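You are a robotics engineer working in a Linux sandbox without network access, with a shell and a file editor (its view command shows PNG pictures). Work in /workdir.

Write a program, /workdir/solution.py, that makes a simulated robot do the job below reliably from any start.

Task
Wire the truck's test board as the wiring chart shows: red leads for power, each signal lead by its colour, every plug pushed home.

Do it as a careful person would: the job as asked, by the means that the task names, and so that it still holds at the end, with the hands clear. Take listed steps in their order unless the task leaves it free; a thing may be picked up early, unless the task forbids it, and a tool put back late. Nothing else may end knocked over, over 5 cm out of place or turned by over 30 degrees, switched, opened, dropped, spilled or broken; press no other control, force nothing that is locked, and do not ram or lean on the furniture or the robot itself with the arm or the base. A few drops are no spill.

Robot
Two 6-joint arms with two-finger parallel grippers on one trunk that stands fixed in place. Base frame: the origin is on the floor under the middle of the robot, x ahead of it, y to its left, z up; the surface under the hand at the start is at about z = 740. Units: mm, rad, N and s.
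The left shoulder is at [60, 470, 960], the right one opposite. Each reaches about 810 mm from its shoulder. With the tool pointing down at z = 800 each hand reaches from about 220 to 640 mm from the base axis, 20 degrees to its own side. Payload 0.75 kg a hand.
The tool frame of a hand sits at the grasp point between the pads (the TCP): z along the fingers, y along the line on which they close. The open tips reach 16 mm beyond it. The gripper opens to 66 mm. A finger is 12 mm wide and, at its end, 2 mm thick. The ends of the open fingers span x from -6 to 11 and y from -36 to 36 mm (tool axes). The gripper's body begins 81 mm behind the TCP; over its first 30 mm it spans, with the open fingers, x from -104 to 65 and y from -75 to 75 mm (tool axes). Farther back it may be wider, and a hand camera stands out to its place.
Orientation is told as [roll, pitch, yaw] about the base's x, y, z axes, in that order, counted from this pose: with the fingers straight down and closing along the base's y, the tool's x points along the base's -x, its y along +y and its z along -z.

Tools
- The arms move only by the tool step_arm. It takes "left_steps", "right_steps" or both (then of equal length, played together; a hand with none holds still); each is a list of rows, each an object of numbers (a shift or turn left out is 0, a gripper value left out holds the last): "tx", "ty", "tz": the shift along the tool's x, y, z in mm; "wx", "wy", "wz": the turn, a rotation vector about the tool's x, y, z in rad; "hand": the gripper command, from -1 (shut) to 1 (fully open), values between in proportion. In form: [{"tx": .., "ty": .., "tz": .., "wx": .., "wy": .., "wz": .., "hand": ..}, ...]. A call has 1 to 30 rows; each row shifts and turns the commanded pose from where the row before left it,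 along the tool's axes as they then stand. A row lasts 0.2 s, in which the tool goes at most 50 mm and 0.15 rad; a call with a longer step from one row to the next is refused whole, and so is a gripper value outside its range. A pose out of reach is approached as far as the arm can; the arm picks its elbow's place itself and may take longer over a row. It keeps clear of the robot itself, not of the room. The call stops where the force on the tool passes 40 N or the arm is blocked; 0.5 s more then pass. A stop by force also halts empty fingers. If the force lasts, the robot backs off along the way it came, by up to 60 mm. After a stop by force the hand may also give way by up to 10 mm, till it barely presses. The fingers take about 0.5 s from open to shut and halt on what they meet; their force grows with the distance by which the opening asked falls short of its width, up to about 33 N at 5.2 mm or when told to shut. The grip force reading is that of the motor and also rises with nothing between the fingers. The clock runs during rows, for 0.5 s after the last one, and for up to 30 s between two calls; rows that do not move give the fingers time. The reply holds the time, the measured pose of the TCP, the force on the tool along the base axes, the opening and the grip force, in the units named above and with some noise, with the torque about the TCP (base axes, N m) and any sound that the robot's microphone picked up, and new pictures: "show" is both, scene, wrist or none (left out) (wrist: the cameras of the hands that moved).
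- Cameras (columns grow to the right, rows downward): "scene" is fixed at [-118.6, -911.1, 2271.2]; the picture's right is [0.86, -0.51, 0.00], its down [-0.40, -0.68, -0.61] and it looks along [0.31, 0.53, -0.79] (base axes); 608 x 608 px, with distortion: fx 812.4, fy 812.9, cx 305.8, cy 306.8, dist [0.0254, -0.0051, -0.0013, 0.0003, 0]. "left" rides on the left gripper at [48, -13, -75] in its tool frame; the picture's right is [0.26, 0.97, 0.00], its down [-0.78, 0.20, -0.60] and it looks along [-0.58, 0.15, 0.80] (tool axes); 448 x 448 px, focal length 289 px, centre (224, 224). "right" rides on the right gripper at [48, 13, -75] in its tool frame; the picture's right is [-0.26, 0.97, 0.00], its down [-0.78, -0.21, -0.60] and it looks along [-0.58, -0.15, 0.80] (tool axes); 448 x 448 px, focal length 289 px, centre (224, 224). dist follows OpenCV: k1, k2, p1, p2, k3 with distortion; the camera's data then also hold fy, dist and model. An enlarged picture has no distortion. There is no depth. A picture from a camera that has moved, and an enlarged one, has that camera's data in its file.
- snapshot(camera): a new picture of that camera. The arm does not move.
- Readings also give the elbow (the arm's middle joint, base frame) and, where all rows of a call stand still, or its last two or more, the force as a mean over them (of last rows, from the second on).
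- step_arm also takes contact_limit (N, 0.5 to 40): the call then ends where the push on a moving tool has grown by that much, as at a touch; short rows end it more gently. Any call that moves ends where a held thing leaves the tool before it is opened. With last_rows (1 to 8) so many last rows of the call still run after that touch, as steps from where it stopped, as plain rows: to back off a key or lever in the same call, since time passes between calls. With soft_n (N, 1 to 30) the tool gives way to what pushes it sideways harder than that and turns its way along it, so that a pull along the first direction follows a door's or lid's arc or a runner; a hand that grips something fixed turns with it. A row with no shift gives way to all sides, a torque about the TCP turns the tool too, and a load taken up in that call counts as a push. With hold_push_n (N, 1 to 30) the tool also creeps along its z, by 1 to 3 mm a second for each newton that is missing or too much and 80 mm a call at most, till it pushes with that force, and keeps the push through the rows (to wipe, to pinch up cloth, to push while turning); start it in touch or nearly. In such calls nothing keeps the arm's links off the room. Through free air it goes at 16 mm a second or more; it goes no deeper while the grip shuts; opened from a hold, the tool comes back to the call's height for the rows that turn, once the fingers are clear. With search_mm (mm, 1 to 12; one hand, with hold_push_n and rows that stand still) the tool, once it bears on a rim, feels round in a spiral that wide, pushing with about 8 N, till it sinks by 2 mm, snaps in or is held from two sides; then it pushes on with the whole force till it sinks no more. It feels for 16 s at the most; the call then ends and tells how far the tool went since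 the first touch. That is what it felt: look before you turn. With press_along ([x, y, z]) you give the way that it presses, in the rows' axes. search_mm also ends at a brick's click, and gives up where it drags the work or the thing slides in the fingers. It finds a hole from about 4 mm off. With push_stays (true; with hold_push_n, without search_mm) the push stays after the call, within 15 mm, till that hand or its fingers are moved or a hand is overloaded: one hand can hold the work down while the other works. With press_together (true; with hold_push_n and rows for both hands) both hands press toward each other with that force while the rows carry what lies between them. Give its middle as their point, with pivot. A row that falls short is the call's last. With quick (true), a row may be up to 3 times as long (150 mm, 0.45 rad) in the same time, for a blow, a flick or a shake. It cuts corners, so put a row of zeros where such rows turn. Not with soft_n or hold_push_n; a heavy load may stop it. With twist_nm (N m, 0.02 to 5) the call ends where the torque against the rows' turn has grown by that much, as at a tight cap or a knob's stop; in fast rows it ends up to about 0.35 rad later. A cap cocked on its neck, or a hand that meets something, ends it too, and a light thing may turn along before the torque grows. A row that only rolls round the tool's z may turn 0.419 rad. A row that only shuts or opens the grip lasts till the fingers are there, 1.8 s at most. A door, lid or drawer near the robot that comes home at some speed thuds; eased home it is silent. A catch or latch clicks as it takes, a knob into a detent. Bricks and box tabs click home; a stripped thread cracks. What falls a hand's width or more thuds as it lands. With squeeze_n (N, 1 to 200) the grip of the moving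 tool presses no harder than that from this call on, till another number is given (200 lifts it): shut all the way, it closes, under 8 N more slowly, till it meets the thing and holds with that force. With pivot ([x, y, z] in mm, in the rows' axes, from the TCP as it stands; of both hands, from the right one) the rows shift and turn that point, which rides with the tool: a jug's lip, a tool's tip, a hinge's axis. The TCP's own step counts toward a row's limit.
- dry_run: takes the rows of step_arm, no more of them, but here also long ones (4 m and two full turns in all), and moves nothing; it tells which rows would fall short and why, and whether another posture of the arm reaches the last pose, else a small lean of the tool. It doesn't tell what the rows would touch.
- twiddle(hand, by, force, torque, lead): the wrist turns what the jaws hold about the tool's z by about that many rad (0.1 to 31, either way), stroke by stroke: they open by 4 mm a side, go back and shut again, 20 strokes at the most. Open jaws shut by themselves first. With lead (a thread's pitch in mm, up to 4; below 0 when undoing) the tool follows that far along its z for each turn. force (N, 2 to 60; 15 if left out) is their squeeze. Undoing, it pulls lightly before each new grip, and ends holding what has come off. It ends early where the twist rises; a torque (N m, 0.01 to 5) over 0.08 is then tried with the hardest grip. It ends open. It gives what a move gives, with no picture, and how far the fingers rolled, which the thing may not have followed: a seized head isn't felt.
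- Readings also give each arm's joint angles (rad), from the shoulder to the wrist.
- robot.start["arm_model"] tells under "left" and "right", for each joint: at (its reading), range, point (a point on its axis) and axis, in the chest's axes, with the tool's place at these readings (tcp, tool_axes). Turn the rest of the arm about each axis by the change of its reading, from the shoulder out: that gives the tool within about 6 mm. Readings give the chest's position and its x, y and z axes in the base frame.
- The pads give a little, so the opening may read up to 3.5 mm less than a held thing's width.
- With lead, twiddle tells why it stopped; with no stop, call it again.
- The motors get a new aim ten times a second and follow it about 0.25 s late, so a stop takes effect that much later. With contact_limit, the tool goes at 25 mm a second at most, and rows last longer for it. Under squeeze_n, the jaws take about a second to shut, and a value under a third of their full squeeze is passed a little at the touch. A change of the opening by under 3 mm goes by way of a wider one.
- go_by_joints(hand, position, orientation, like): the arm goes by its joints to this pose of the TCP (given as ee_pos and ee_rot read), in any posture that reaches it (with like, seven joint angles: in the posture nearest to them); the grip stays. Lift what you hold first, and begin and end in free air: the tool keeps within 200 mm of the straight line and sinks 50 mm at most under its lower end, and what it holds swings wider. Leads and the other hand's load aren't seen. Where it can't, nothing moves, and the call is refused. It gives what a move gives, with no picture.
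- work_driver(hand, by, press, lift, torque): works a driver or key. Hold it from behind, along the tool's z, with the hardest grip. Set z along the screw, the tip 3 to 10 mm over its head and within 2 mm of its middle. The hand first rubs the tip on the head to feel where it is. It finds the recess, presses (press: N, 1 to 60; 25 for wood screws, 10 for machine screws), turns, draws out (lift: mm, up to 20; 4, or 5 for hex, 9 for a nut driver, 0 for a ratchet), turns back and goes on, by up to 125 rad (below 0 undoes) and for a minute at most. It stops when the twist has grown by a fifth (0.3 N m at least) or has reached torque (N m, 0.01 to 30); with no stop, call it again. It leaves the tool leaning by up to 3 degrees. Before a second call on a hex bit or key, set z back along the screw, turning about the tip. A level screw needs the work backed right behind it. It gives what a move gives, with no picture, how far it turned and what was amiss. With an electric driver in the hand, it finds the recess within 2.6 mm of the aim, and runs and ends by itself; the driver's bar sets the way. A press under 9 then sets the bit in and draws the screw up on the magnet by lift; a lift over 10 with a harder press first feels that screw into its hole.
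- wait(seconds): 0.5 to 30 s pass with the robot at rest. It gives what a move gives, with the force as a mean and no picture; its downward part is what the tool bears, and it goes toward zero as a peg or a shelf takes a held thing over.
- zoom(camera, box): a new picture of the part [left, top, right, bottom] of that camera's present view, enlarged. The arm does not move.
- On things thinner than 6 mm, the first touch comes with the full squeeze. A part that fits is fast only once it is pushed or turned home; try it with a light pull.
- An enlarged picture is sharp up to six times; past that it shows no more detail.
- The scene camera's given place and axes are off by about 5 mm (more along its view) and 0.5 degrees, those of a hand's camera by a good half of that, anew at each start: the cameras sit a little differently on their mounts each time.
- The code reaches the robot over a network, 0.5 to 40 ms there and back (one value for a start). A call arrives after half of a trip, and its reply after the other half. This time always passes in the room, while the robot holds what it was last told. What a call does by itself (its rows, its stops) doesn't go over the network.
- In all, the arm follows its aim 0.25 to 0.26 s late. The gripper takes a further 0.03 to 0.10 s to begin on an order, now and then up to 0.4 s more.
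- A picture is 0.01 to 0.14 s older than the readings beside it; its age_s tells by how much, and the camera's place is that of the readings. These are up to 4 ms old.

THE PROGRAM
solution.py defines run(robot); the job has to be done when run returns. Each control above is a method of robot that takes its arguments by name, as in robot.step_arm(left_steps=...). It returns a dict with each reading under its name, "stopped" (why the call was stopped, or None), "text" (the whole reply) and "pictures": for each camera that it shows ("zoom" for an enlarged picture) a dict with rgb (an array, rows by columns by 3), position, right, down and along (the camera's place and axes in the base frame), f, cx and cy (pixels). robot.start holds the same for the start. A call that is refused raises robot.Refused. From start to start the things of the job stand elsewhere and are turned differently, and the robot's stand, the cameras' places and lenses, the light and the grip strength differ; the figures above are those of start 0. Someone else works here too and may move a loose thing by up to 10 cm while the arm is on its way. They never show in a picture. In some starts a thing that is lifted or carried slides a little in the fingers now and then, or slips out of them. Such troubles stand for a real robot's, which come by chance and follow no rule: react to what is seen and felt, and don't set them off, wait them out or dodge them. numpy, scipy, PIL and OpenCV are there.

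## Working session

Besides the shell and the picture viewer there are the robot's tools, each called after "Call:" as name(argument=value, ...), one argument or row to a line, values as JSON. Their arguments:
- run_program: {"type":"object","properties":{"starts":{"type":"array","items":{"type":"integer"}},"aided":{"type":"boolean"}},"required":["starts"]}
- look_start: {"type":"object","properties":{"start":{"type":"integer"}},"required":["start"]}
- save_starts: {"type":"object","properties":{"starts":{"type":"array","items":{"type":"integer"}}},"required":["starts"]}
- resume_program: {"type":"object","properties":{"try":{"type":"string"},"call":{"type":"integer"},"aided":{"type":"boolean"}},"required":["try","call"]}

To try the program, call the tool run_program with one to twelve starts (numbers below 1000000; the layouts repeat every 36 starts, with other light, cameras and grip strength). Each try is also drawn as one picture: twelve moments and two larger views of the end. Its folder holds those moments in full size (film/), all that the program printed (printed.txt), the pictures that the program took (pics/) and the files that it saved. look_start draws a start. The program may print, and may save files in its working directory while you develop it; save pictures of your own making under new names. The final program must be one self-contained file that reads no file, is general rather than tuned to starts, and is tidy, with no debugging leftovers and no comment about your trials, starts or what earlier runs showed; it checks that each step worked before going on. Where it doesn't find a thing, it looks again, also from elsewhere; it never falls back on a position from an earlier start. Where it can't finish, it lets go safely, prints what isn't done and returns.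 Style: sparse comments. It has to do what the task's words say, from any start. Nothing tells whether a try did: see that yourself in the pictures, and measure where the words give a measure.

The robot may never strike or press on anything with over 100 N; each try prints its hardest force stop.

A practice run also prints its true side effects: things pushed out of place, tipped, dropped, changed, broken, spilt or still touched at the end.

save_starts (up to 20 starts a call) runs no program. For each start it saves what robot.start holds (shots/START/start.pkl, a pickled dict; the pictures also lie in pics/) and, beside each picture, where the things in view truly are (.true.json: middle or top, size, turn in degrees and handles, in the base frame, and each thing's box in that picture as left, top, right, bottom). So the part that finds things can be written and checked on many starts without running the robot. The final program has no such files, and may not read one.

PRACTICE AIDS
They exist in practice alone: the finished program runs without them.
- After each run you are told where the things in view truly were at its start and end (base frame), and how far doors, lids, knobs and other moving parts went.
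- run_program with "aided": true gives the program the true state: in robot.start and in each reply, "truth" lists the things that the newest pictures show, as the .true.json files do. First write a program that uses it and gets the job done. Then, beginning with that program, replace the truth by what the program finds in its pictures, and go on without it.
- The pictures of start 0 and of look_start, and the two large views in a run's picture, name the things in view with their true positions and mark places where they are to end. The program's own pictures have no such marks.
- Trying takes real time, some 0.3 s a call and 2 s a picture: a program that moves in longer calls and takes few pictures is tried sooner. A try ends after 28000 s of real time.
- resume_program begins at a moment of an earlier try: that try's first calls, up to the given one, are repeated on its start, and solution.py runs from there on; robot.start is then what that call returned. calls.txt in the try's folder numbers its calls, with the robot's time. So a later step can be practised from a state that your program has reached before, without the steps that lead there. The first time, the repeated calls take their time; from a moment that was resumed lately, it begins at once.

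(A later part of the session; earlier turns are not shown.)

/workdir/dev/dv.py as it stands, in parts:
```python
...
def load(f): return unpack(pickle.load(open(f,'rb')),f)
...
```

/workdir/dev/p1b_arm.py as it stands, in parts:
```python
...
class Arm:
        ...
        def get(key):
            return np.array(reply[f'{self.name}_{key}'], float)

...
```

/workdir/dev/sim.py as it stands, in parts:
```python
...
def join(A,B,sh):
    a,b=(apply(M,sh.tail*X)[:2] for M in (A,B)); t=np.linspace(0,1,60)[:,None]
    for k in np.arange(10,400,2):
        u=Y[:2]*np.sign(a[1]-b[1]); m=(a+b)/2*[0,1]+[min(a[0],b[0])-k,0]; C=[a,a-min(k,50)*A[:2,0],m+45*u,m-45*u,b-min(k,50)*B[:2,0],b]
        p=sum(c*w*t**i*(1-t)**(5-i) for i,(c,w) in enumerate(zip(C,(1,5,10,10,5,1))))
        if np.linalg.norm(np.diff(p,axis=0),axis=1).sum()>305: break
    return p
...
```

View /workdir/out/m.png

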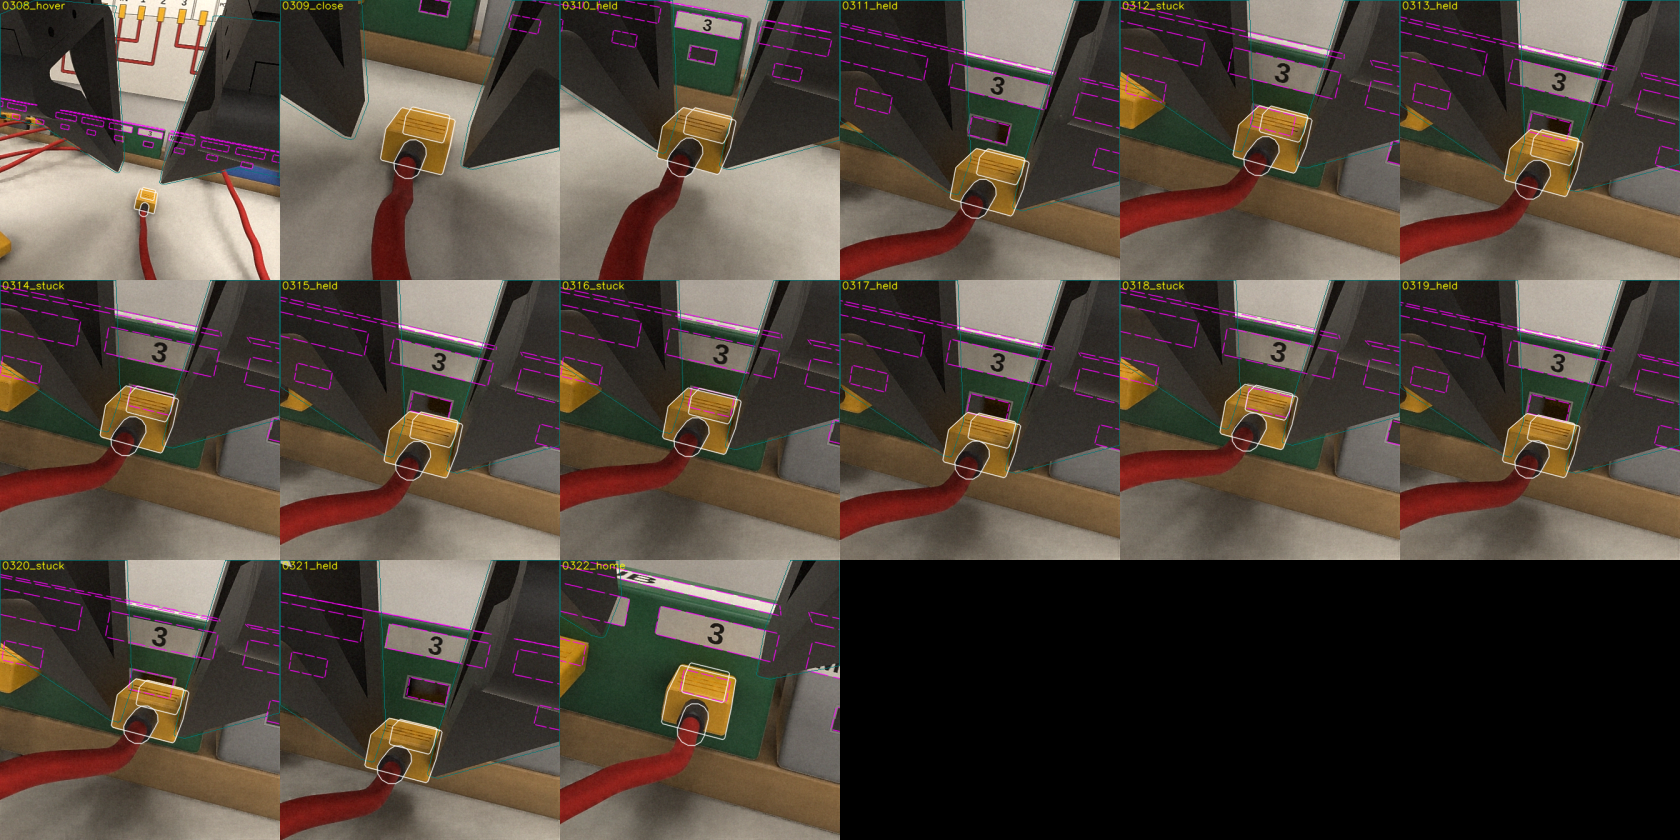

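```bash
cd /workdir; grep -l "search_mm" dev/*.py dev_bak_017/*.py dev_bak_018/*.py 2>/dev/null; grep -l search_mm runs/*/calls.txt; grep -h "search_mm" runs/*/calls.txt | head -5 | cut -c1-400; grep -n "search_mm" dev/*.py | head
```

```text
dev/e2.py
dev/e4.py
dev_bak_017/e2.py
dev_bak_017/e4.py
dev_bak_018/e2.py
dev_bak_018/e4.py
dev/e2.py:28:        r = a.send([{'tx': 0.0}] * 5, hold_push_n=15, search_mm=6, press_along=(a.tool()[:3, :3].T @ X).tolist())
dev/e4.py:6:        r = a.send([{'tx': 0.0}] * 5, hold_push_n=15, search_mm=6, press_along=(a.tool()[:3, :3].T @ X).tolist()); print(r.get('heard'))
```

```bash
cd /workdir; sed -n '/def place/,/def plug_in/p' dev_bak_018/p4_job.py | head -90; ls -la --time-style=full-iso runs/018_start*/printed.txt | awk '{print $7,$9}' | cut -c1-8,19-; tail -qn1 runs/018_start*/printed.txt
```

```text
13:00:54 runs/018_start1/printed.txt
12:50:41 runs/018_start10/printed.txt
12:39:22 runs/018_start11/printed.txt
12:50:48 runs/018_start13/printed.txt
13:21:30 runs/018_start18/printed.txt
12:42:07 runs/018_start2/printed.txt
12:53:09 runs/018_start3/printed.txt
12:41:21 runs/018_start4/printed.txt
12:46:00 runs/018_start5/printed.txt
12:43:37 runs/018_start6/printed.txt
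12:43:42 runs/018_start7/printed.txt
12:46:39 runs/018_start9/printed.txt
real 2259 s, cpu 102 s, sim 1691 s, 1325 calls, home 19
real 1625 s, cpu 109 s, sim 1482 s, 1109 calls, home 19
real 990 s, cpu 39 s, sim 833 s, 633 calls, home 20
real 1633 s, cpu 92 s, sim 1500 s, 1150 calls, home 17
real 3472 s, cpu 148 s, sim 2727 s, 2125 calls, home 18
real 1132 s, cpu 52 s, sim 937 s, 713 calls, home 20
real 1794 s, cpu 98 s, sim 1560 s, 1200 calls, home 19
real 1110 s, cpu 44 s, sim 911 s, 711 calls, home 20
real 1342 s, cpu 85 s, sim 1218 s, 878 calls, home 20
real 1225 s, cpu 61 s, sim 1058 s, 840 calls, home 18
real 1250 s, cpu 48 s, sim 1048 s, 784 calls, home 20
real 1427 s, cpu 66 s, sim 1269 s, 941 calls, home 20sed: can't read dev_bak_018/p4_job.py: No such file or directory
```

```bash
cd /workdir; cat dev/e4.py | head -30; for r in 005 006 007 008 009; do echo == $r; grep -i -h "search\|felt\|spiral\|sank\|sink" runs/${r}_start0/printed.txt runs/${r}_start0/calls.txt 2>/dev/null | head -6 | cut -c1-420; done; ls dev_bak_018; grep -n "def " dev_bak_018/p3*.py
```

```text
def run(robot):
    c, arms = restore(robot)
    for h, col, k in (('left', 'yellow', 6),):
        a = arms[h]; G = a.G; sh = shape_of(col)
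        r = a.send([{'tx': 0.0}] * 5, hold_push_n=15, search_mm=6, press_along=(a.tool()[:3, :3].T @ X).tolist()); print(r.get('heard'))
        tip = lambda: apply(a.tool() @ G, [sh.tip, 0, 0]) - [0, socket_y(k), 0]
        a.cmd = a.reading; q0 = a.q.copy(); D = []
        T0 = a.reading
        def qat(d): return a.solve(shifted(T0, d), q0)
        for d in [(3,0,0),(6,0,0),(9,0,0),(4,5,0),(4,10,0),(4,0,0),(4,-6,0),(4,-12,0),(4,0,0),(4,0,5),(4,0,10),(4,0,0),(4,0,-5),(4,0,-10),(4,0,0),(7,7,7),(11,14,14),(2,0,0)]:
            qc = qat(np.array(d, float)); r = play(a, [qc], rest=4)
            J = a.forward(a.q)[1]; tau = -(J[:3].T @ r[h + '_mean force'] / 1000 + J[3:].T @ r[h + '_wrist_torque'])
            D.append((qc - a.q, tau)); print(d, tip(), r[h + '_mean force'], r[h + '_wrist_torque'], np.round((qc - a.q) * 1000), tau)
        lag, tau = map(np.array, zip(*D))
        for j in range(6):
            A = np.c_[tau[:, j], np.ones(len(lag))]; x = np.linalg.lstsq(A, lag[:, j], rcond=None)[0]; print(j, x * 1000, (A @ x - lag[:, j]).std() * 1000)
== 005
== 006
== 007
== 008
== 009
ba.py
ba2.py
base0.py
build.sh
dbg.py
dv.py
e0.py
e1.py
e2.py
e3.py
e4.py
e5.py
e6.py
kin.py
m1.py
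m2.py
m3.py
m4.py
m5.py
m6.py
m7.py
m8.py
m9.py
mont.py
n.py
n1.py
n10.py
n2.py
n3.py
n4.py
n5.py
n6.py
n7.py
n8.py
n9.py
o1.py
o10.py
o11.py
o12.py
o13.py
o14.py
o15.py
o2.py
o3.py
o4.py
o5.py
o6.py
o7.py
o8.py
o9.py
old_p3.txt
p1_core.py
p1b_arm.py
p2_plugs.py
p3_task.py
q1.py
q2.py
q3.py
q4.py
q5.py
q6.py
q7.py
t1.py
t2.py
t3.py
t4.py
t5.py
t6.py
u.py
21:    def __init__(self, colour, pose):
27:def seat(shape, socket, depth=None, slant=(0, 0, 0)):
33:def lying(shape, x, y, heading):
37:def grasp_of(shape, lean, turned=False, tug=False):
44:def backed(hand, by):
48:def raised(hand, level=CARRY):
52:def crowding(hand, opening):
63:def alike(A, B):
67:def under_loop(points, a, b):
73:def to_segment(point, a, b):
78:def clutter_at(chart, plug):
80:    def share(names, xs, ys):
92:def seating(view, colour, socket):
105:    def __init__(self, robot):
110:    def rise(self, arm, *targets, **options):
118:    def park(self, arm):
123:    def make_room(self, arm):
130:    def find_board(self):
146:    def overlook(self, y):
157:    def survey(self, y, least=1.0):
172:    def inspect(self, first):
195:    def sweep(self, least=1.0):
206:    def list_plugs(self, colour, least):
222:    def pair_up(self):
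245:    def blockers(self, plug, socket):
250:    def effort(self, plug, socket):
261:    def choose(self):
276:    def spots(self, plug, aside):
304:    def lift_cost(self, arm, plug, grasp, opening):
312:    def ways_in(self, shape, socket):
325:    def plan(self, plug, socket):
329:        def direct(start):
360:    def locate(self, arm, plug):
377:    def holds(self, arm, shape, tug=False):
381:    def refit(self, arm, plug, held, view):
395:    def let_go(self, arm, opening):
400:    def pick(self, plug, plan):
405:        def levelled(M):
445:    def lay_down(self, plug, plan, place, held):
455:    def insert(self, plug, plan, socket, held):
460:        def hand(depth):
464:        def tip():
505:    def move(self, plug, socket):
536:    def wire(self):
563:def run(robot):
```

```bash
cd /workdir; for r in runs/00[5-9]_start0 runs/01[0-2]_start0; do if grep -qi "search\|felt" $r/printed.txt 2>/dev/null; then echo == $r; grep -i "search\|felt" $r/printed.txt | head -5 | cut -c1-300; fi; done; sed -n 15,40p dev/e2.py; head -30 runs/00[67]_start0/printed.txt | cut -c1-220
```

```text
    v = a.look_at(M[:3, 3] + [15, 0, 0], 170); M = a.tool() @ G
    M, q = fit_plug(v, col, M, (2, 1, 2, .15, .15, .05)); dump(v, tag, plugs=[(col, M)])
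    G2 = inverse(a.tool()) @ M
    print(' held', tag, '%.2f' % q, G2[:3, 3], np.degrees(gap(G2, G)[3:]), 'w', a.width)
    return G2

def run(robot):
    c, arms = restore(robot)
    for h, col, k in (('left', 'yellow', 6), ('right', 'blue', 14)):
        a = arms[h]; sh = shape_of(col); G = a.G
        tip = lambda: apply(a.tool() @ G, [sh.tip, 0, 0]) - [0, socket_y(k), 0]
        c.sight(a.look()); print('tip', tip())
        t = a.reply.get('clock')
        r = a.send([{'tx': 0.0}] * 5, hold_push_n=15, search_mm=6, press_along=(a.tool()[:3, :3].T @ X).tolist())
        print(r['text'][:900]); print('tip', tip(), a.force)
        v = a.look(); print(c.sight(v), v.share); dump(v, 'in', plugs=[(col, a.tool() @ G)]); print('tip', tip())
        G = in_hand(a, col, G, 'in'); print('tip', tip())
        a.grip(sh.width + 14)
        dump(a.look_at([0, socket_y(k), 0], 200), 'open', plugs=[])
        a.go(shifted(a.tool(), [-20, 0, 60]))
        v = a.look(); c.sight(v); dump(v, 'up')
        dump(a.look_at([-10, socket_y(k), 0], 120), 'up', plugs=[(col, pose(np.eye(3), [-sh.shoulder, socket_y(k), 0]))])
==> runs/006_start0/printed.txt <==
 left t=2.6 real 1.8 cmd [500. 225. 830.] err [-2.2 -1.4  0.6] rot [-0.2  0.3  0.3] F [-2.0, 1.7, 0.0] w 65.9 None
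 left t=4.4 real 1.3 cmd [540. 225. 850.] err [ 0.8 -2.8  0. ] rot [-0.4  0.2  0. ] F [-6.5, 3.0, 0.2] w 65.9 None
 left t=6.9 real 1.3 cmd [480. 215. 800.] err [ 0.2  0.8 -8.3] rot [0.3 1.  0.2] F [2.5, -2.5, -1.5] w 65.9 None
 left t=8.9 real 1.1 cmd [490. 150. 830.] err [-0.4 -0.1 -0.3] rot [-0.3  0.1  0.2] F [-3.2, 2.8, 0.1] w 65.9 None
 left t=10.4 real 0.6 cmd [400. 250. 900.] err [ 2.8 -4.4 -5.2] rot [-0.   0.7  0.1] F [1.4, -1.6, 0.0] w 65.9 None
 left t=11.5 real 0.5 cmd [380. 250. 900.] err [-0.8 -1.5  1.4] rot [-0.4 -0.3 -0.4] F [-2.3, 1.6, 0.8] w 65.9 None
 left t=12.9 real 1.0 cmd [380. 250. 900.] err [-0.7 -1.4  1.5] rot [-0.4  0.  -0.3] F [-2.2, 1.7, 0.4] w 65.9 None
 left t=14.5 real 0.8 cmd [380. 250. 900.] err [-0.6 -1.5  1.5] rot [-0.4  0.  -0.3] F [-1.7, 1.3, 0.6] w 32.9 None
 left t=16.1 real 0.9 cmd [380. 250. 900.] err [-0.4 -1.5  1.5] rot [-0.4  0.  -0.3] F [-1.3, 0.4, 0.2] w 15.9 None
 left t=17.7 real 0.6 cmd [ 330.  350. 1000.] err [ 2.6 -2.1 -0.9] rot [-0.7  0.4  0.2] F [2.8, -1.0, 0.5] w 15.9 None
 right t=20.5 real 1.6 cmd [ 490. -160.  830.] err [-2.4 -1.3  2.7] rot [-0.2  0.7 -0.2] F [-2.1, -1.9, 1.1] w 65.9 None
 right t=21.8 real 1.1 cmd [ 535. -170.  850.] err [-9.1  1.5 -6.3] rot [-0.2 -1.7 -0.2] F [-0.9, -0.4, -0.1] w 65.9 None
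 right t=24.4 real 1.5 cmd [ 470. -160.  800.] err [ -7.1  -2.  -13.4] rot [-1.  -1.5 -0.2] F [-0.9, -0.6, -0.8] w 65.9 None
 right t=26.2 real 1.0 cmd [480. -90. 830.] err [-6.1 -1.3 -4.4] rot [ 0.1 -2.7 -0.4] F [-2.1, -2.9, 0.0] w 65.9 None
 right t=27.9 real 0.7 cmd [ 400. -250.  900.] err [ -9.2   3.4 -14.4] rot [ 0.2 -2.5 -0.4] F [2.3, 1.0, -1.0] w 65.9 None
 right t=29.0 real 0.5 cmd [ 380. -250.  900.] err [-10.7   2.6  -9.6] rot [ 0.3 -2.7  0.1] F [-2.9, -1.5, -0.5] w 65.9 None
 right t=30.4 real 1.0 cmd [ 380. -250.  900.] err [-10.7   2.8  -9.4] rot [ 0.3 -2.7  0.1] F [-2.0, -1.5, 0.7] w 65.9 None
 right t=32.0 real 0.8 cmd [ 380. -250.  900.] err [-10.4   2.7  -9.3] rot [ 0.6 -2.6  0.1] F [-0.8, -1.2, -1.4] w 32.9 None
 right t=33.6 real 0.8 cmd [ 380. -250.  900.] err [-10.2   2.3  -9.3] rot [ 0.4 -2.6  0.1] F [-1.5, -1.1, 0.0] w 17.0 None
 right t=35.0 real 0.6 cmd [ 330. -350. 1000.] err [-12.1   5.7 -14.9] rot [ 0.5 -2.4 -0.2] F [1.6, 0.9, 0.3] w 17.0 None
real 29.391741514205933

==> runs/007_start0/printed.txt <==
left [ 53.05 -14.8  -74.07] 0.9166666666666666 True True [539.27  -7.88 772.2   -0.01] [1.01 1.   0.99]
right [ 48.31  11.18 -72.72] 0.9166666666666666 True True [543.5   -4.55 772.69   0.  ] [1. 1. 1.]
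above t=4.6 err [-0.35  3.88 -5.29] [ 0.72  0.31 -0.  ] F [ 1.2 -0.4  0.5] None
 plug True 0.95 0.68 [-44.32 163.91 -30.63] [ 2.87 -2.28 -2.73]
near t=6.2 err [ 2.05 -3.81  3.85] [-0.32 -0.71 -0.07] F [-2.8  2.1  1.5] None
near t=7.3 err [-1.33 -1.38  1.31] [-0.23 -0.03  0.07] F [-1.1  1.6  0.7] None
 plug True 0.95 0.90 [-46.26 163.17 -28.2 ] [ 1.11 -0.71 -3.07]
down t=9.0 err [-0.01  1.72 -2.52] [-0.09  0.2  -0.1 ] F [-1.4  0.   0.6] None
down t=10.2 err [-1.05  3.25 -3.12] [0.29 0.57 0.21] F [ 1.  -0.7  1.6] None
down t=11.3 err [ 0.23 -0.47  0.42] [ 0.25 -0.01  0.21] F [ 0.6 -0.8  3.5] None
 plug True 0.91 0.75 [-45.67 163.3  -28.42] [ 0.71 -0.81 -3.  ]
G [ 3.02  0.02 15.88]
grip 14.8 33.7
 held shut 0.92 [ 3.71  0.18 13.81] [ 1.16 -0.51 -1.96] w 14.8
lift t=14.1 err [ 2.83 -4.77 13.28] [-0.82 -0.87 -0.26] F [ 2.  -1.4 -1.9] None
 held lift 0.92 [ 3.83  0.12 13.55] [-0.31  0.05  0.08] w 14.8
front t=15.5 err [  4.34   3.4  -11.12] [0.47 0.47 0.41] F [-2.1  1.3 -0.4] None
front t=16.6 err [-0.49  0.73  0.61] [0.04 0.09 0.03] F [-1.5  1.8  0.5] None
True 0.696969696969697
 held front 0.92 [ 3.9   0.05 13.47] [ 0.07 -0.05  0.31] w 15.2
front t=17.9 err [0.61 0.95 1.26] [ 0.11 -0.25 -0.03] F [-0.7  0.6 -0.1] None
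True 0.6774193548387096
 held front 0.92 [ 3.94  0.04 13.38] [0.09 0.07 0.04] w 15.2
front t=19.2 err [0.49 0.01 1.42] [ 0.06 -0.05  0.04] F [ 1.  -1.9 -0.6] None
True 0.7
 held front 0.92 [ 3.9   0.05 13.45] [-0.04 -0.04  0.07] w 14.8
front t=20.5 err [ 0.47 -0.04  1.53] [-0.01 -0.02  0.06] F [ 1.6 -2.  -0.1] None
array([541.55,  -3.6 , 772.75,   0.01,  -0.  ,  -0.  ,  -0.  ,  -0.02,  -0.01,   0.03,   0.  ,  -0.01,   0.  ,   0.03,  -0.06,   0.06]) array([[-0.89,  0.02, -0.46,  3.9 ],
       [ 0.02,  1.  ,  0.01,  0.05],
       [ 0.46,  0.  , -0.89, 13.45],
```

```bash
cd /workdir; grep -l go_by_joints dev/*.py; cat > dev/s3.py <<'E'
import sys,pickle,numpy as np
np.set_printoptions(precision=0,suppress=True,linewidth=200,sign=' ',floatmode='fixed')
run=sys.argv[1].replace(':','_start')
start,log,moves=pickle.load(open(f'/workdir/runs/{run}/log.pkl','rb'))
ex=[m for m in moves if m[0]]
for m in ex[::int(sys.argv[2])]:
    print(np.round(m[4][:3],1),'sag',m[6][:,0]*1e3,'fric',m[6][:,1]*1e3,'err',(m[4]-m[2])*1e3)
for name,kw,r,dt in log:
    if r.get('stopped') and 'contact_limit' in kw: print({k:v for k,v in r.items() if 'left' not in k and 'right' not in k}); break
for name,kw,r,dt in log:
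    if any('reach' in k for k in r): print(r['clock'],{k:v for k,v in r.items() if 'reach' in k}); 
E
python3 dev/s3.py 020:13 22 | cut -c1-330 | head -40
```

```text
[ 1.  0.  2.] sag [ 0.  0.  0.  0.  0.  0.] fric [  2.  11.   6.  10.   3.   7.] err [-4.  0.  2. -7.  2. -5.]
[ 1.  1.  1.] sag [-3. -1.  1.  7. -5. -7.] fric [  1.  12.   6.   3.   5.   3.] err [ -1.  17.  -3.  22.  -0. -11.]
[ 1.  1.  1.] sag [-3.  1. -5. -9. -4. 11.] fric [  1.  10.   6.   3.   6.   4.] err [ 0.  2. -6.  3.  9. -3.]
[ 0.  1.  2.] sag [  3.  -7. -10.  -5.  -4.   4.] fric [  1.  10.   6.   4.   5.   3.] err [ -0.  -1.  -4. -10.   1.  10.]
[ 1.  1.  1.] sag [ -3.   6.   6.   3. -15.  -3.] fric [  1.  10.   6.   2.   5.   1.] err [-1. 16. 12. 10. -8. -7.]
[ 0.  0.  2.] sag [  0. -10.  -7.   2. -10.  -0.] fric [  1.  10.   6.   2.   5.   1.] err [  0.  -5.   1.  -4. -10.   9.]
[ 1.  1.  1.] sag [ -2. -11. -10.  -1.   1.  -1.] fric [  1.  10.   6.   2.   4.   1.] err [ 3.  1.  4.  1. -1. -4.]
[ 1.  1.  1.] sag [ -5. -37. -11.   1.   4. -11.] fric [  1.  12.   7.   4.   5.   2.] err [ 3. -1.  1. -7.  7.  8.]
[ 1.  1.  1.] sag [-10. -29. -22.   7.   2. -19.] fric [  1.  12.   7.   4.   5.   2.] err [-1.  0.  6. -4. -5.  9.]
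[ 1.  1.  1.] sag [ -5. -24.  12. -20.  -6.   5.] fric [ 2.  9.  6.  7. -1. -0.] err [ 24.  21.  -5. -17.  10.  12.]
[ 1.  1.  1.] sag [-11. -62.   3. -20.  -5.  -6.] fric [  2.   9.   6.  10.   2.   1.] err [-1. 13.  3. -2.  3. -1.]
[ 1.  1.  1.] sag [-5. -5. -1. -8. -1.  9.] fric [  1.  11.   6.   5.   4.   5.] err [-0. -2.  6. -4. -4.  6.]
[ 1.  1.  2.] sag [  0.  -1.  -2.  -2. -11.   2.] fric [  1.  10.   6.   2.   4.   1.] err [  4. -13.  12. -11.  -9.   5.]
[ 1.  1.  1.] sag [ -6.  12. -25.   3.  -0. -10.] fric [  1.  10.   6.   2.   4.   1.] err [ -1.   1. -10.   4.   8.  -7.]
[ 1.  1.  1.] sag [ -6.   7. -12.   3.  -7.  -6.] fric [  2.  12.   5.   3.   2.   5.] err [ 1. -2.  5.  1.  1. -1.]
[ 1.  1.  1.] sag [ -6.  -2.   1.   6.  -8. -14.] fric [  1.  12.   8.   3.   2.   4.] err [ -7.  -4.   4.  13.  -1. -26.]
[ 1.  1.  1.] sag [-2. -0. -6.  0. -4. -3.] fric [  1.  12.   6.   2.   3.   4.] err [ -0.   7. -16.  13.   8. -15.]
[ 1.  1.  1.] sag [ -2.  -1.  -5.  -9. -10.   3.] fric [  3.  12.   4.   6.   4.   4.] err [ 2. -2.  6. -4.  2.  8.]
[ 1.  1.  2.] sag [ 2. 11. -3.  4.  1. -2.] fric [  2.  12.   6.   4.   3.   2.] err [  1.  -0.  -2.  19.   1. -19.]
{'stopped': "stopped in row 9 (right hand): the force on the tool changed by as much as was asked; the commanded pose now lies on the row's line, as far along as the tool got", 'clock': 38.7, 'chest position': [0.1, 0.0, 960.2], 'chest axes': [[1.0, 0.0, 0.0], [0.0, 1.0, 0.0], [0.0, 0.0, 1.0]]}
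213.6 {'left hand out of reach, approached as far as the arm can': "row 22 (row 22: the arm would meet the robot's body; short by 6.0 mm and 0.0 rad)"}
981.6 {'right hand out of reach, approached as far as the arm can': "row 22 (row 22: the arm would meet the robot's body; short by 8.0 mm and 0.017 rad)"}
2027.3 {'left hand out of reach, approached as far as the arm can': "row 22 (row 22: the arm would meet the robot's body; short by 6.0 mm and 0.0 rad)"}
```

```bash
cd /workdir; cat > dev/s4.py <<'E'
import sys,re,glob,numpy as np
for run in sys.argv[1:]:
  for d in sorted(glob.glob('/workdir/runs/'+run.replace(':','_start'))):
    head=None
    for line in open(d+'/notes.txt'):
        w=line.split()
        if len(w)<3: continue
        if w[2]=='PLAN':
            m=re.search(r'PLAN (\w+) (\d+) .*cost (\S+) (left|right) lean (\d+) (.*)',line)
            head=m and '%4s %s%-2s %s%s'%(w[0],m[1][:3],m[2],m[4][0],m[5])
        elif w[2] in('pre','try','push','firm'):
            v=' '.join(re.search(r'\[(.*?)\]',line)[1].split())
            if w[2]=='pre': last=v
            elif w[2]=='try': print('\n'+head,'(%s)'%last,'|',v,end='')
            elif w[2]=='push': print(' |',v,end='')
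            else: print(' HOME',end='')
E
python3 dev/s4.py 020:13 | grep yel | cut -c1-170 | head -48
```

```text
  60 yel6  l50 (-2.3 0. -0.2) | 0.3 -1.6 0.6 | 0.9 -1.4 0.6 | 1.1 -1.2 0.5 | 2.5 -0.2 0.7 | 6. -0.3 1.2 | 8. -0.6 1.3 HOME
 134 yel8  r35 (-3.4 0.3 0.2) | -1. 1.9 -0.3 | -0.7 1.9 -0.3 | 0.1 1.1 -0.3 | 0.4 0.8 -0.4
 134 yel8  r35 (-2.1 0.4 0.) | -0.5 1.4 0.1 | -0.2 1.5 0. | 0.2 0.9 -0.2 | 2.5 0.7 -0.1 | 6.4 0.4 0.2 HOME
 220 yel5  l35 (-2.6 1.1 -1.5) | -0.5 -1.5 0.4 | -0.3 -1.6 0.3 | 0.3 -0.9 0.4 | 2.8 -0.4 0.6 | 6.8 0.1 0.9 HOME
 260 yel1  l30 (-2.5 0. 0.7) | 0.1 -1.2 0.6 | 0.3 -1. 0.7 | 1.5 -0.8 0.7 | 4. -0.6 1.1 | 7.1 -0.5 0.8 HOME
 297 yel7  r50 (-3.1 -0.3 0.1) | 0.4 1.1 0. | 1.3 1.2 -0.2 | 1.7 1.3 -0.1 | 2.2 0.9 -0.2 | 4.5 -0.2 -0.2 | 8.5 -0. 0.8 HOME
 364 yel9  r30 (-2.4 -0.4 0.1) | 0.1 0.5 0.4 | 1.1 0.7 0.2 | 1.5 0.4 0.1 | 4.1 0.1 0. | 8. -0.1 0.3 HOME
 396 yel3  l30 (-1.1 -1.3 1.5) | -0. -1.7 1.1 | 0.2 -1.4 1.1 | 0.8 -0.8 1.2 | 3.2 -0.6 0.9 | 7.2 -0.3 1.1 HOME
 438 yel0  l25 (-2.2 0.1 -0.3) | 0.3 -1.1 0.9 | 0.5 -1.1 1. | 0.9 -0.5 1. | 2.9 -0.5 1. | 6.2 -0.3 1.2 HOME
 994 yel4  l25 (-2. 0.6 0.8) | 0.1 -1.8 0.5 | 0.3 -1.7 0.5 | 1.3 -0.7 0.6 | 2.9 -0.5 0.6 | 5.3 -0.3 0.7 | 7.6 0. 0.7 HOME
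1034 yel2  l30 (-2.5 -0.1 -0.4) | 0.9 -1.8 0.4 | 1.4 -1.1 0.4 | 1.8 -0.7 0.4 | 3.7 -0.4 0.4 | 6.9 0.1 0.6 HOME
1262 yel6  l50 (-1.5 -1.5 2.3) | -1.1 -1.6 1.4 | -0.5 -2.2 1.3 | -0.4 -2. 1.3 | 1.9 -1.2 1.6
1262 yel6  l50 (-2.2 -0.9 2.9) | -2. -4. -0.7 | -1.9 -4. -0.9 | -1.9 -3.9 -1. | -1.7 -3.9 -0.8
1262 yel6  l50 (-2.6 -0.6 -0.1) | -1.5 -1.1 0.4 | -1.5 -1.3 0.4 | -0.7 -1.1 0.5 | -0.1 -0.9 0.6
1262 yel6  l50 (-3.3 -0.2 -2.3) | -3.4 -5.3 -0.8
1262 yel6  l50 (-2.1 0.9 -1.1) | -0.8 -0.8 0.9 | -0.8 -0.9 0.8 | -0.6 -0.9 0.8 | 0.8 -0.9 1.
1262 yel6  l50 (-2.3 0.4 0.) | -1. -1.6 -0.9 | -0.9 -1.7 -1. | -0.9 -1.4 -1. | 1.3 -1.1 -1.
1458 yel8  r40 (-2.8 -0.1 -0.4) | 0.8 1.4 0.1 | 1.2 1.2 0. | 1.6 0.8 -0.1 | 3.8 0.1 0. | 8.4 -0.3 0.1 HOME
1714 yel6  l45 (-1.9 -1. 2.4) | -1.8 -2.3 1.9 | -1.6 -2.2 1.8 | -1.4 -2.4 2.5 | -1. -2.7 3.8
1714 yel6  l45 (-3.7 -0. -0.) | -1.6 -2.1 0.4 | -1.6 -2. -0. | -1.1 -1.8 0.4 | 1. -0.9 1.6
1714 yel6  l45 (-2.6 -1.3 0.7) | -1.5 -1.5 2.4 | -1.4 -1.5 2.3 | -1. -1.3 2.8 | 2.6 -1.2 6.3
1714 yel6  l45 (-2.2 -0.1 -0.3) | -2.2 -2.8 -3.5 | -2.1 -2.8 -3.8 | -0.6 -2.2 -2.9 | 0.8 -2.3 -2.1
1714 yel6  l45 (-2.5 0.1 -0.2) | -1.6 -2.1 1.4 | -1.3 -2.2 1.3 | -1. -1.9 1.5 | 2. -1.1 4.1
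1714 yel6  l45 (-2.7 0.6 -0.3) | -0.2 -1.5 -1.3 | 0.1 -1.6 -1.5 | 0.3 -1.5 -1.4 | 1.6 -1.5 0.1
1887 yel6  l45 (-2.8 0.3 -0.5) | -0.6 -4.5 2.1 | -0.6 -4.6 2.1
1887 yel6  l45 (-2.1 -2.3 3.2) | -0.4 -2. 0.6 | -0.2 -2. 0.5 | 0.4 -1.3 0.6 | 0.8 -1.1 0.6
1887 yel6  l45 (-2.6 -0.1 -0.2) | -1.2 -2.3 0.7 | -1.1 -2.2 0.7 | -0.7 -2. 0.7 | -0.2 -1.8 0.8
1887 yel6  l45 (-2.6 -0.5 2.) | -0.7 -1.9 1.3 | -0.5 -1.9 1.2 | 0. -1.7 1.1 | 1.5 -0.8 1.1
1887 yel6  l45 (-3. 0.2 0.) | -1.3 -3.7 -1.3 | -1.5 -4.2 -1.4 | -1.4 -4.4 -1.3 | -1.4 -4.7 -1.2
1887 yel6  l45 (-3. 0.6 0.1) | -0.5 -2. 1.6 | -0.3 -1.9 1.6 | 0.6 -1. 1.1 | 2.4 -0.6 1.1 | 4.4 -0.6 1.1 | 6.8 -0.4 1.8 HOME
2034 yel7  r50 (-2.6 1.8 1.2) | -1.8 2.3 -0.1 | -1.6 2.3 -0.3 | -1.2 1.7 -0.3 | -0.7 1. -0.2
2034 yel7  r50 (-3.8 -0.3 -2.) | -3.6 2.8 -3.1 | -3.1 3.7 -3.2 | -3.2 4.1 -2.9 | -3.1 4.3 -2.1
2034 yel7  r50 (-2.4 0.9 2.) | -1.7 4. 0.1 | -1.5 4.3 0.1 | -1.4 4.4 0.1 | -1.3 4.5 0.
2034 yel7  r50 (-2.4 1.2 2.5) | -1. 0.8 1.6 | -0.8 0.8 1.6 | -0.4 0.8 1.5 | 1.1 0.6 1.3
2034 yel7  r50 (-3. 0.5 -1.) | -2.1 1.2 -0.6 | -1.2 1.1 -0.3 | -0.5 0.7 -0.6 | 0.8 0.7 0.1
2034 yel7  r50 (-3.2 1. -0.9) | -3. 2.3 -2.5 | -2.9 2.7 -2.2 | -2.7 2.9 -1.9 | -2.5 3.4 -1.7
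2180 yel9  r30 (-2.9 -0.4 -0.8) | 0.7 0.5 0.2 | 1.3 1.1 0.1 | 1.8 0.7 0.1 | 4.2 0.1 0. | 8.1 -0.2 0.2 HOME
2220 yel7  r45 (-1.8 0.2 0.3) | -0.6 1.4 -0.4 | -0.3 1.3 -0.4 | -0.1 1.2 -0.5 | 0.7 0.5 -0.4
2220 yel7  r45 (-2.6 0.3 -0.1) | -0.4 1.3 -0. | 0.1 1.3 -0. | 0.4 1.1 -0.4 | 1. 0.8 -0.4
2220 yel7  r45 (-2.3 -0.8 0.) | -0.8 3.2 -0. | -0.7 3.4 0. | -0.6 3.7 -0.1 | -0.4 3.5 -0.1
2220 yel7  r45 (-2.7 0.2 0.1) | -1.5 2.3 -2.4 | -1. 3.1 -2.8 | -0.8 3.3 -2.9 | -0.6 3.4 -1.9
2220 yel7  r45 (-2.6 -0.3 -0.2) | 0.3 0.7 1.1 | 0.6 0.8 1.1 | 1.1 1. 1. | 1.4 0.8 1.
2220 yel7  r45 (-3.8 0.4 0.2) | -1.6 4.5 -2.7
2471 yel7  r45 (-3. 0.4 -0.) | -1.2 2.7 -1.2 | -1.2 3.4 -1.3 | -1.1 3.3 -1.3 | -1. 3.1 -1.2
2471 yel7  r45 (-2. 0.7 1.6) | -0.7 1.9 1. | -0.5 1.6 1. | -0. 1.7 0.7 | 0.4 1.4 0.7
2471 yel7  r45 (-2.6 0. 0.5) | -0.9 1.5 1.2 | -0.7 1.4 1.2 | -0.2 1.4 1.6 | 0.1 0.9 1.6
2558 yel7  r40 (-1.4 0.9 3.1) | 0.1 1.6 1.2 | 0.4 1.7 1.2 | 0.7 1.2 0.9 | 1.2 0.9 0.9
2558 yel7  r40 (-3.1 0.3 -0.1) | -0.9 1.5 -0.9 | -0.7 1.5 -0.9 | -0.3 1.3 -1. | 0.4 0.7 -0.8
```

```bash
cd /workdir; cat > dev/s5.py <<'E'
import sys,re,glob,numpy as np
for run in sys.argv[1:]:
  for d in sorted(glob.glob('/workdir/runs/'+run.replace(':','_start'))):
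    last={}
    for line in open(d+'/notes.txt'):
        m=re.search(r' seat (\d+) (\S+) \[(.*?)\]',line)
        if m: last[int(m[1])]=(float(m[2]),float(m[3].split()[0]))
    print(d[-10:],' '.join(('%4.1f'%last[k][1]+('?' if last[k][0]<0.5 else ' ')) if k in last else '  -  ' for k in range(20)))
E
python3 dev/s5.py '018:*' '020:*'; python3 dev/s4.py 020:13 020:1| grep -v yel | cut -c1-190 | head -14
```

```text
018_start1  0.4   0.3   0.4   0.3   0.4  -0.2   0.3   0.2   0.2   1.5   1.4   0.7   0.7   1.4?  1.0   1.0   0.7   0.7  -0.1   0.8 
18_start10 -0.1   0.4   0.0  -0.2  -0.4  -0.1   0.2    -   -0.5   0.4   0.8   1.0   0.5   1.8?  0.8   1.2   0.9   1.0   1.1   0.8 
18_start11  0.3   0.4   0.2  -0.4   0.4   0.1  -0.3   0.1   0.4  -0.2   1.8   0.7   0.9   2.2?  0.9   1.2   1.2   0.8   1.1   0.1 
18_start13  0.0  -0.1    -    0.3    -    0.3   0.5    -    0.4   0.5   1.4   1.0   0.9   1.9   0.9   1.4   0.9   1.0   1.3   0.5 
18_start18 -0.4  -0.0   0.2  -0.4   0.4  -0.5  -0.2  -0.5   0.2   0.4   1.6   0.1   1.0   1.9?   -    1.2   0.9    -    1.2   1.2 
018_start2  0.6   0.3   0.2  -0.1  -0.5  -0.3  -0.1  -0.2  -0.1   0.1   1.5   0.5   0.6   2.0?  0.7   1.2   0.6   0.6   0.9   0.4 
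018_start3  0.4   0.4   0.0   0.6   0.1   0.4   0.4  -2.2? -0.4  -1.4   1.3?  0.8   0.7   2.0?  0.8   0.4   0.3   0.3   1.1   0.8 
018_start4 -0.2  -0.2   0.3   0.3   0.1   0.3  -0.2  -0.1  -0.5  -0.0   1.6   0.3   0.5   1.9?  1.4   0.9   0.7   0.9   1.4   1.1 
018_start5  0.3  -0.2   0.4   0.2  -0.1   0.2   0.3   0.2  -0.2   0.2   1.0   0.2   0.6   1.9?  1.1   1.0   1.2   0.7   1.0   0.9 
018_start6 -0.0   0.4   0.4   0.4   0.4   0.4  -0.1    -    0.2    -    2.0  -0.1   0.4?  2.1?  1.1   1.3   0.8   1.1   1.2   0.8 
018_start7  0.3  -0.0   0.0  -0.4   0.4   0.1   0.3   0.0   0.1   0.3   1.4   1.1   0.4?  1.9?  1.1   1.2   1.3   0.9   1.1   1.4 
018_start9  0.0   0.3   0.4   0.4   0.2   0.4   0.1  -0.2  -0.3  -0.3   1.6   1.1   1.0   2.0   1.0   1.4   0.9   0.9?  1.4   0.9 
020_start1 -1.7?  0.0? -0.6   0.5  -0.1   0.0? -0.3   0.2  -0.5  -0.3   1.6   0.4   0.6   1.7?  0.8   1.6   1.3   1.1   1.0   0.9 
20_start13  0.5   0.1   0.5   0.4   0.4  -1.0  -0.2   0.0? -0.2  -2.0?  1.5   1.1   0.7   1.8?  0.9   1.3   1.1   1.1   1.0   0.9 

 550 gre18 r15 (-2.9 -0.2 -0.) | 1.6 -0.2 -0.3 | 3.3 -0.3 -0.7 | 6.3 -0.6 -0.7 | 11.1 -0.8 1.2 | 15.5 -0.6 1.1 HOME
 584 gre15 r20 (-2.6 0.3 0.) | 2.6 -0. -0.5 | 5.5 -0.6 -1.1 | 9.2 -0.6 -0.6 | 14.7 -0.3 0.3 HOME
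 617 ora16 r5 (-2.6 0.2 0.1) | 1.4 -0.4 -1.6 | 3.6 -0.8 -1.6 | 8.2 -0.7 0.7 | 14. -0.6 1.3 HOME
 653 ora19 r20 (-4. 0. -0.7) | 2.4 -0.6 -0.4 | 5.9 -0.4 -0.6 | 9. -0.6 -0.5 | 14.6 -0.2 0.8 HOME
 764 blu14 r25 (-1.4 0.2 0.2) | 2.2 -0.4 0.1 | 4.4 -0.1 -0.4 | 7.5 -0.2 -0.2 | 10.7 -0.1 -0. | 14.6 -0.2 1.5 HOME
 800 blu17 r20 (-2.8 0.1 0.1) | 2. -1.8 -0.4 | 4.9 -0.8 -0.6 | 8.9 -0.8 -0.3 | 13.9 -1. 0.4 HOME
 836 pur12 r10 (-4.2 -0.9 -3.2) | 1.3 0.2 2. | 1.5 0.3 1.7 | 1.7 0.5 1.6 | 1.8 0.4 1.5
 836 pur12 r10 (-3.3 -0.4 -0.3) | 2.1 -0.3 -0.3 | 4.6 -0.6 -1.2 | 8.5 -0.8 -0.3 | 13.6 -0.8 0.9 HOME
 888 pur11 r30 (-3.2 -0.1 0.1) | 2.4 -0.1 -0.3 | 6.8 -0.1 -0.6 | 9.7 -0. -0.7 | 14.2 -0. 0.2 HOME
1168 bla10 r30 (-2.1 0. 0.7) | 1.3 -2.1 -1.2 | 3.9 -0.6 -0.8 | 8.5 -0.6 -1. | 11.4 -0.8 -0.9 | 15.5 -0.6 -0.4 HOME
1205 bla13 r20 (-2.3 0.3 -0.3) | 1.3 0.1 -0.7 | 3.7 -0.7 -1.1 | 9.7 -0.3 1. | 15.7 -0.6 2.1 HOME
  95 bla10 r25 (-1.3 -0.3 2.5) | 2.1 0.1 -0.3 | 4.8 0. -1.1 | 8.8 0.2 -0.9 | 11. 0.2 -0.8 | 15.8 0.3 0.8 HOME
 137 bla13 r25 (-2.7 0.2 -0.4) | 1.9 -0.2 -0.7 | 3.1 -0.1 -0.9 | 7. -0.4 -0.9 | 11.2 -0.1 0.6 | 15.8 0.4 0.5 HOME
```

```bash
cd /workdir; python3 dev/n.py 020:1 1192 1214 full | grep -v "sight\| seat \|leads" | cut -c1-260; python3 dev/n.py 020:1 987 1005 full | grep -v "sight\| seat \|leads" | cut -c1-160;  python3 dev/n.py 020:1 445 458 full | grep -v "sight\| seat \|leads" | cut -c1-160; cat dev/sim.py; python3 dev/dv.py 020:1 71-72,181-183,214-216
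```

```text
== 020_start1
1192 v212 survey 79 2
1192 v213 goal yellow 1 5.8 [] trouble 5.6
1192 v213 PLAN yellow 1 [-48 458] 10 deg cost 1.3 left lean 15 [-0 -0 -0]
1200 v214 hover [-45.7 456.6 -29 ] [1.6 -0.2 5.9]
1202 v215 close 0.96 [-46.4 456.4 -28 ] [1.5 -0.5 5.8]
1204 v215 down [-0.3 -1.3 1.4] [-4.2 -0.1 5 ]
1206 v216 held 0.93 [0.1 -0 13.4] [0.1 -0 -1.9] [0.8 -0.9 1.1] 14.8
1209 v216 STOP left stopped in row 9 (left hand): the held thing left the tool; the commanded pose is now the measured one [] [0.4 0.5 1.8 -0.2 0.6 0.6] [1.6 -0.8 -0.6]
== 020_start1
987 v179 survey -349 2
987 v180 goal orange 19 -26.7 [] trouble 3.1
987 v180 PLAN orange 19 [-64 -342] 40 deg cost 0.2 right lean 15 [0 0 0]
993 v181 hover [-64.5 -343.4 -27.6] [1.6 4.5 35.2]
995 v182 close 0.82 [-64.5 -343.6 -27.2] [-1.4 2.3 35.1]
997 v182 down [1.8 -0.8 3.1] [-3.3 -1.5 8.6]
1000 v183 held 0.04 [3.7 0.4 15.4] [0 0.4 0.4] [-1.1 -2.1 1.5] 1.1
== 020_start1
445 v69 survey 68 2
445 v70 goal yellow 8 -29.0 [] trouble 0.9
445 v70 PLAN yellow 8 [-156 46] -30 deg cost 0.9 left lean 45 [-0 -0 -0]
451 v71 hover [-147 40 -26.9] [-9.4 2.7 -34.7]
453 v72 close 0.28 [-152.5 43.2 -22.1] [-33.2 7 -36.5]
"""idealised planner run: sim.py s,s,.. [v]"""
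import sys,time,types; sys.path.insert(0,'/workdir/dev')
from dv import *
src=open('/workdir/dev/dbg.py').read(); _count=[0]; _clock=[0]; exec(src[src.index('def chart_picture'):src.index('def dump_state')])
RGB={'red':(.78,.2,.19),'yellow':(1.05,.8,.18),'orange':(1.,.52,.23),'green':(.22,.6,.37),'blue':(.24,.42,.87),'purple':(.55,.27,.72),'black':(.2,.2,.21)}
def render(ch,world):
    S=4; im=np.ones((ch.grid.shape[0]*S,ch.grid.shape[1]*S,3),np.float32)*.95
    px=lambda P: np.round(((np.asarray(P)[...,:2]-ch.grid[0,0,:2])[...,::-1]+.4)*S).astype(np.int32)
    for col,poses,path in world:
        c=np.array(RGB[cable_of(col)]); w=17 if col=='yellow' else 13
        cv2.polylines(im,[px(path)],False,tuple(c*.6),w); cv2.polylines(im,[px(path)],False,tuple(c),w-7)
        for M in poses:
            sh=shape_of(col)
            if M[2,3]>-5: continue
            for solid,cc in zip(sh.solids[::-1],(RGB['black'],RGB[col] if sh is POWER else (.7,.7,.7),RGB[col])): cv2.fillConvexPoly(im,cv2.convexHull(px(apply(M,solid))),cc)
    ch.even[:]=cv2.resize(im,ch.grid.shape[1::-1],interpolation=cv2.INTER_AREA); ch.eyes[:]=ch.grid+1e5*Z; ch.enter()
def join(A,B,sh):
    a,b=(apply(M,sh.tail*X)[:2] for M in (A,B)); t=np.linspace(0,1,60)[:,None]
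    for k in np.arange(10,400,2):
        u=Y[:2]*np.sign(a[1]-b[1]); m=(a+b)/2*[0,1]+[min(a[0],b[0])-k,0]; C=[a,a-min(k,50)*A[:2,0],m+45*u,m-45*u,b-min(k,50)*B[:2,0],b]
        p=sum(c*w*t**i*(1-t)**(5-i) for i,(c,w) in enumerate(zip(C,(1,5,10,10,5,1))))
        if np.linalg.norm(np.diff(p,axis=0),axis=1).sum()>305: break
    return p
def u_shape(sh,x,y,h):
    F=pose(turn(Z*h),(x,y,TABLE+sh.rest)); t=np.linspace(-np.pi/2,np.pi/2,15)
    P=np.vstack([[sh.tail,-22,0],np.c_[-139-22*np.cos(t),22*np.sin(t),0*t],[sh.tail,22,0]])
    return [F@pose(np.eye(3),(0,s,0)) for s in (-22,22)],apply(F,P)[:,:2]
rng=np.random.default_rng(0); verbose='v' in sys.argv
for s in sys.argv[1].split(','):
    rob=types.SimpleNamespace(start=pickle.load(open('/workdir/shots/%s/start.pkl'%s,'rb'))); cal=Calibration(); arms=[Arm(rob,n,cal) for n in ('left','right')]
    P=Planner(arms); fs=select('18:'+s,'survey')[:4]
    for f in fs: v=load(f); P.chart.enter(*v.all)
    cal.state[:3]=v.board[:3,3]; cal.state[3]=heading_of(v.board)
    if 'near' in sys.argv: cal.state[0]=483
    if 'far' in sys.argv: cal.state[0]=583
    t0=time.time(); P.take_stock(); log=[]; ims=[]; T=np.zeros(3)
    L=list(P.leads); world=[]
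    while L:
        l=next((l for l in L if not any(l in o.riders for o in L)),L[0]); L.remove(l); world.append([l.colour,[p.pose for p in l.plugs],l.path])
    log.append('(%d/%d r%d)'%(len(P.loose),len(P.leads),sum(len(l.riders) for l in P.leads)))
    for n in range(60):
        t=time.time(); g=P.choose(); T[0]+=time.time()-t; _count[0]=n
        if g is None: break
        if not g.lead.loose: ims.append(chart_picture(P,g)); log.append('LOST'); verbose=True; break
        P.idle+=1
        if P.idle>6: print([(l.colour,len(l.plugs),l.cost,[(p.clutter,P.plan(p,g.socket).cost) for p in l.loose]) for l in [g.lead]],[w.cost for w in P.ways[g.socket]]); verbose=True; break
        if g.movers:
            ims.append(chart_picture(P,g))
            lead=min(g.movers,key=lambda lead:(len(lead.riders&g.movers),lead is g.lead,lead.line[:,0].mean())); P.restless+=lead is g.lead
            t=time.time(); r=P.plan_shift(lead,g); T[1]+=time.time()-t
        else: lead=g.lead
        w=min(world,key=lambda w:min(np.linalg.norm(M[:2,3]-lead.loose[0].pose[:2,3]) for M in w[1])); world=[o for o in world if o is not w]+[w]
        if g.movers:
            if r is None and 'dbg' in sys.argv: print([(round(p.cost,1),p.arm.name,int(p.step),round(p.yaw,1)) for p in P.pinches(lead)[:8]],P.spots(lead,g)[:3]); [print(p.arm.joints_for(h),p.arm.strain(h)) for p in P.pinches(lead)[:2] for u,d in [carriage(lead,p,P.spots(lead,g)[0][1])] for h in (u[0],u[-1],d[0],d[-1])]; sys.exit()
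            if r is None: log.append('NOSHIFT'); P.attempt(lead.path[0]); continue
            pinch,spot=r; log.append('%s%s%s'%(lead.colour[:3],'*' if lead is g.lead else '','' if lead.socket is None else 'H')+('[%.0f]'%P.last if P.last>12 else ''))
            q=spot+rng.normal(size=3)*[5,8,.05]
            if lead.socket is None: w[1],w[2]=u_shape(lead.shape,*q)
            else: w[1]=[lead.plugs[0].pose,lying(lead.shape,*q)]; w[2]=join(*w[1],lead.shape)
        else:
            plug=g.plug; k=int(np.argmin([np.linalg.norm(M[:2,3]-plug.pose[:2,3]) for M in w[1]]))
            w[1][k]=plug.pose=seat(plug.shape,g.socket); plug.socket=g.socket; P.home[g.socket]=plug; w[2]=join(*w[1],plug.shape); P.idle=P.restless=0
            log.append(str(g.socket))
        render(P.chart,world); t=time.time(); P.take_stock(); T[2]+=time.time()-t
    print(s,'x%.0f'%cal.state[0],'home',len(P.home),'shifts',n-len(P.home),T.round(),' '.join(log),flush=True)
    if verbose: sheet(ims[:15],3,size=600)
```

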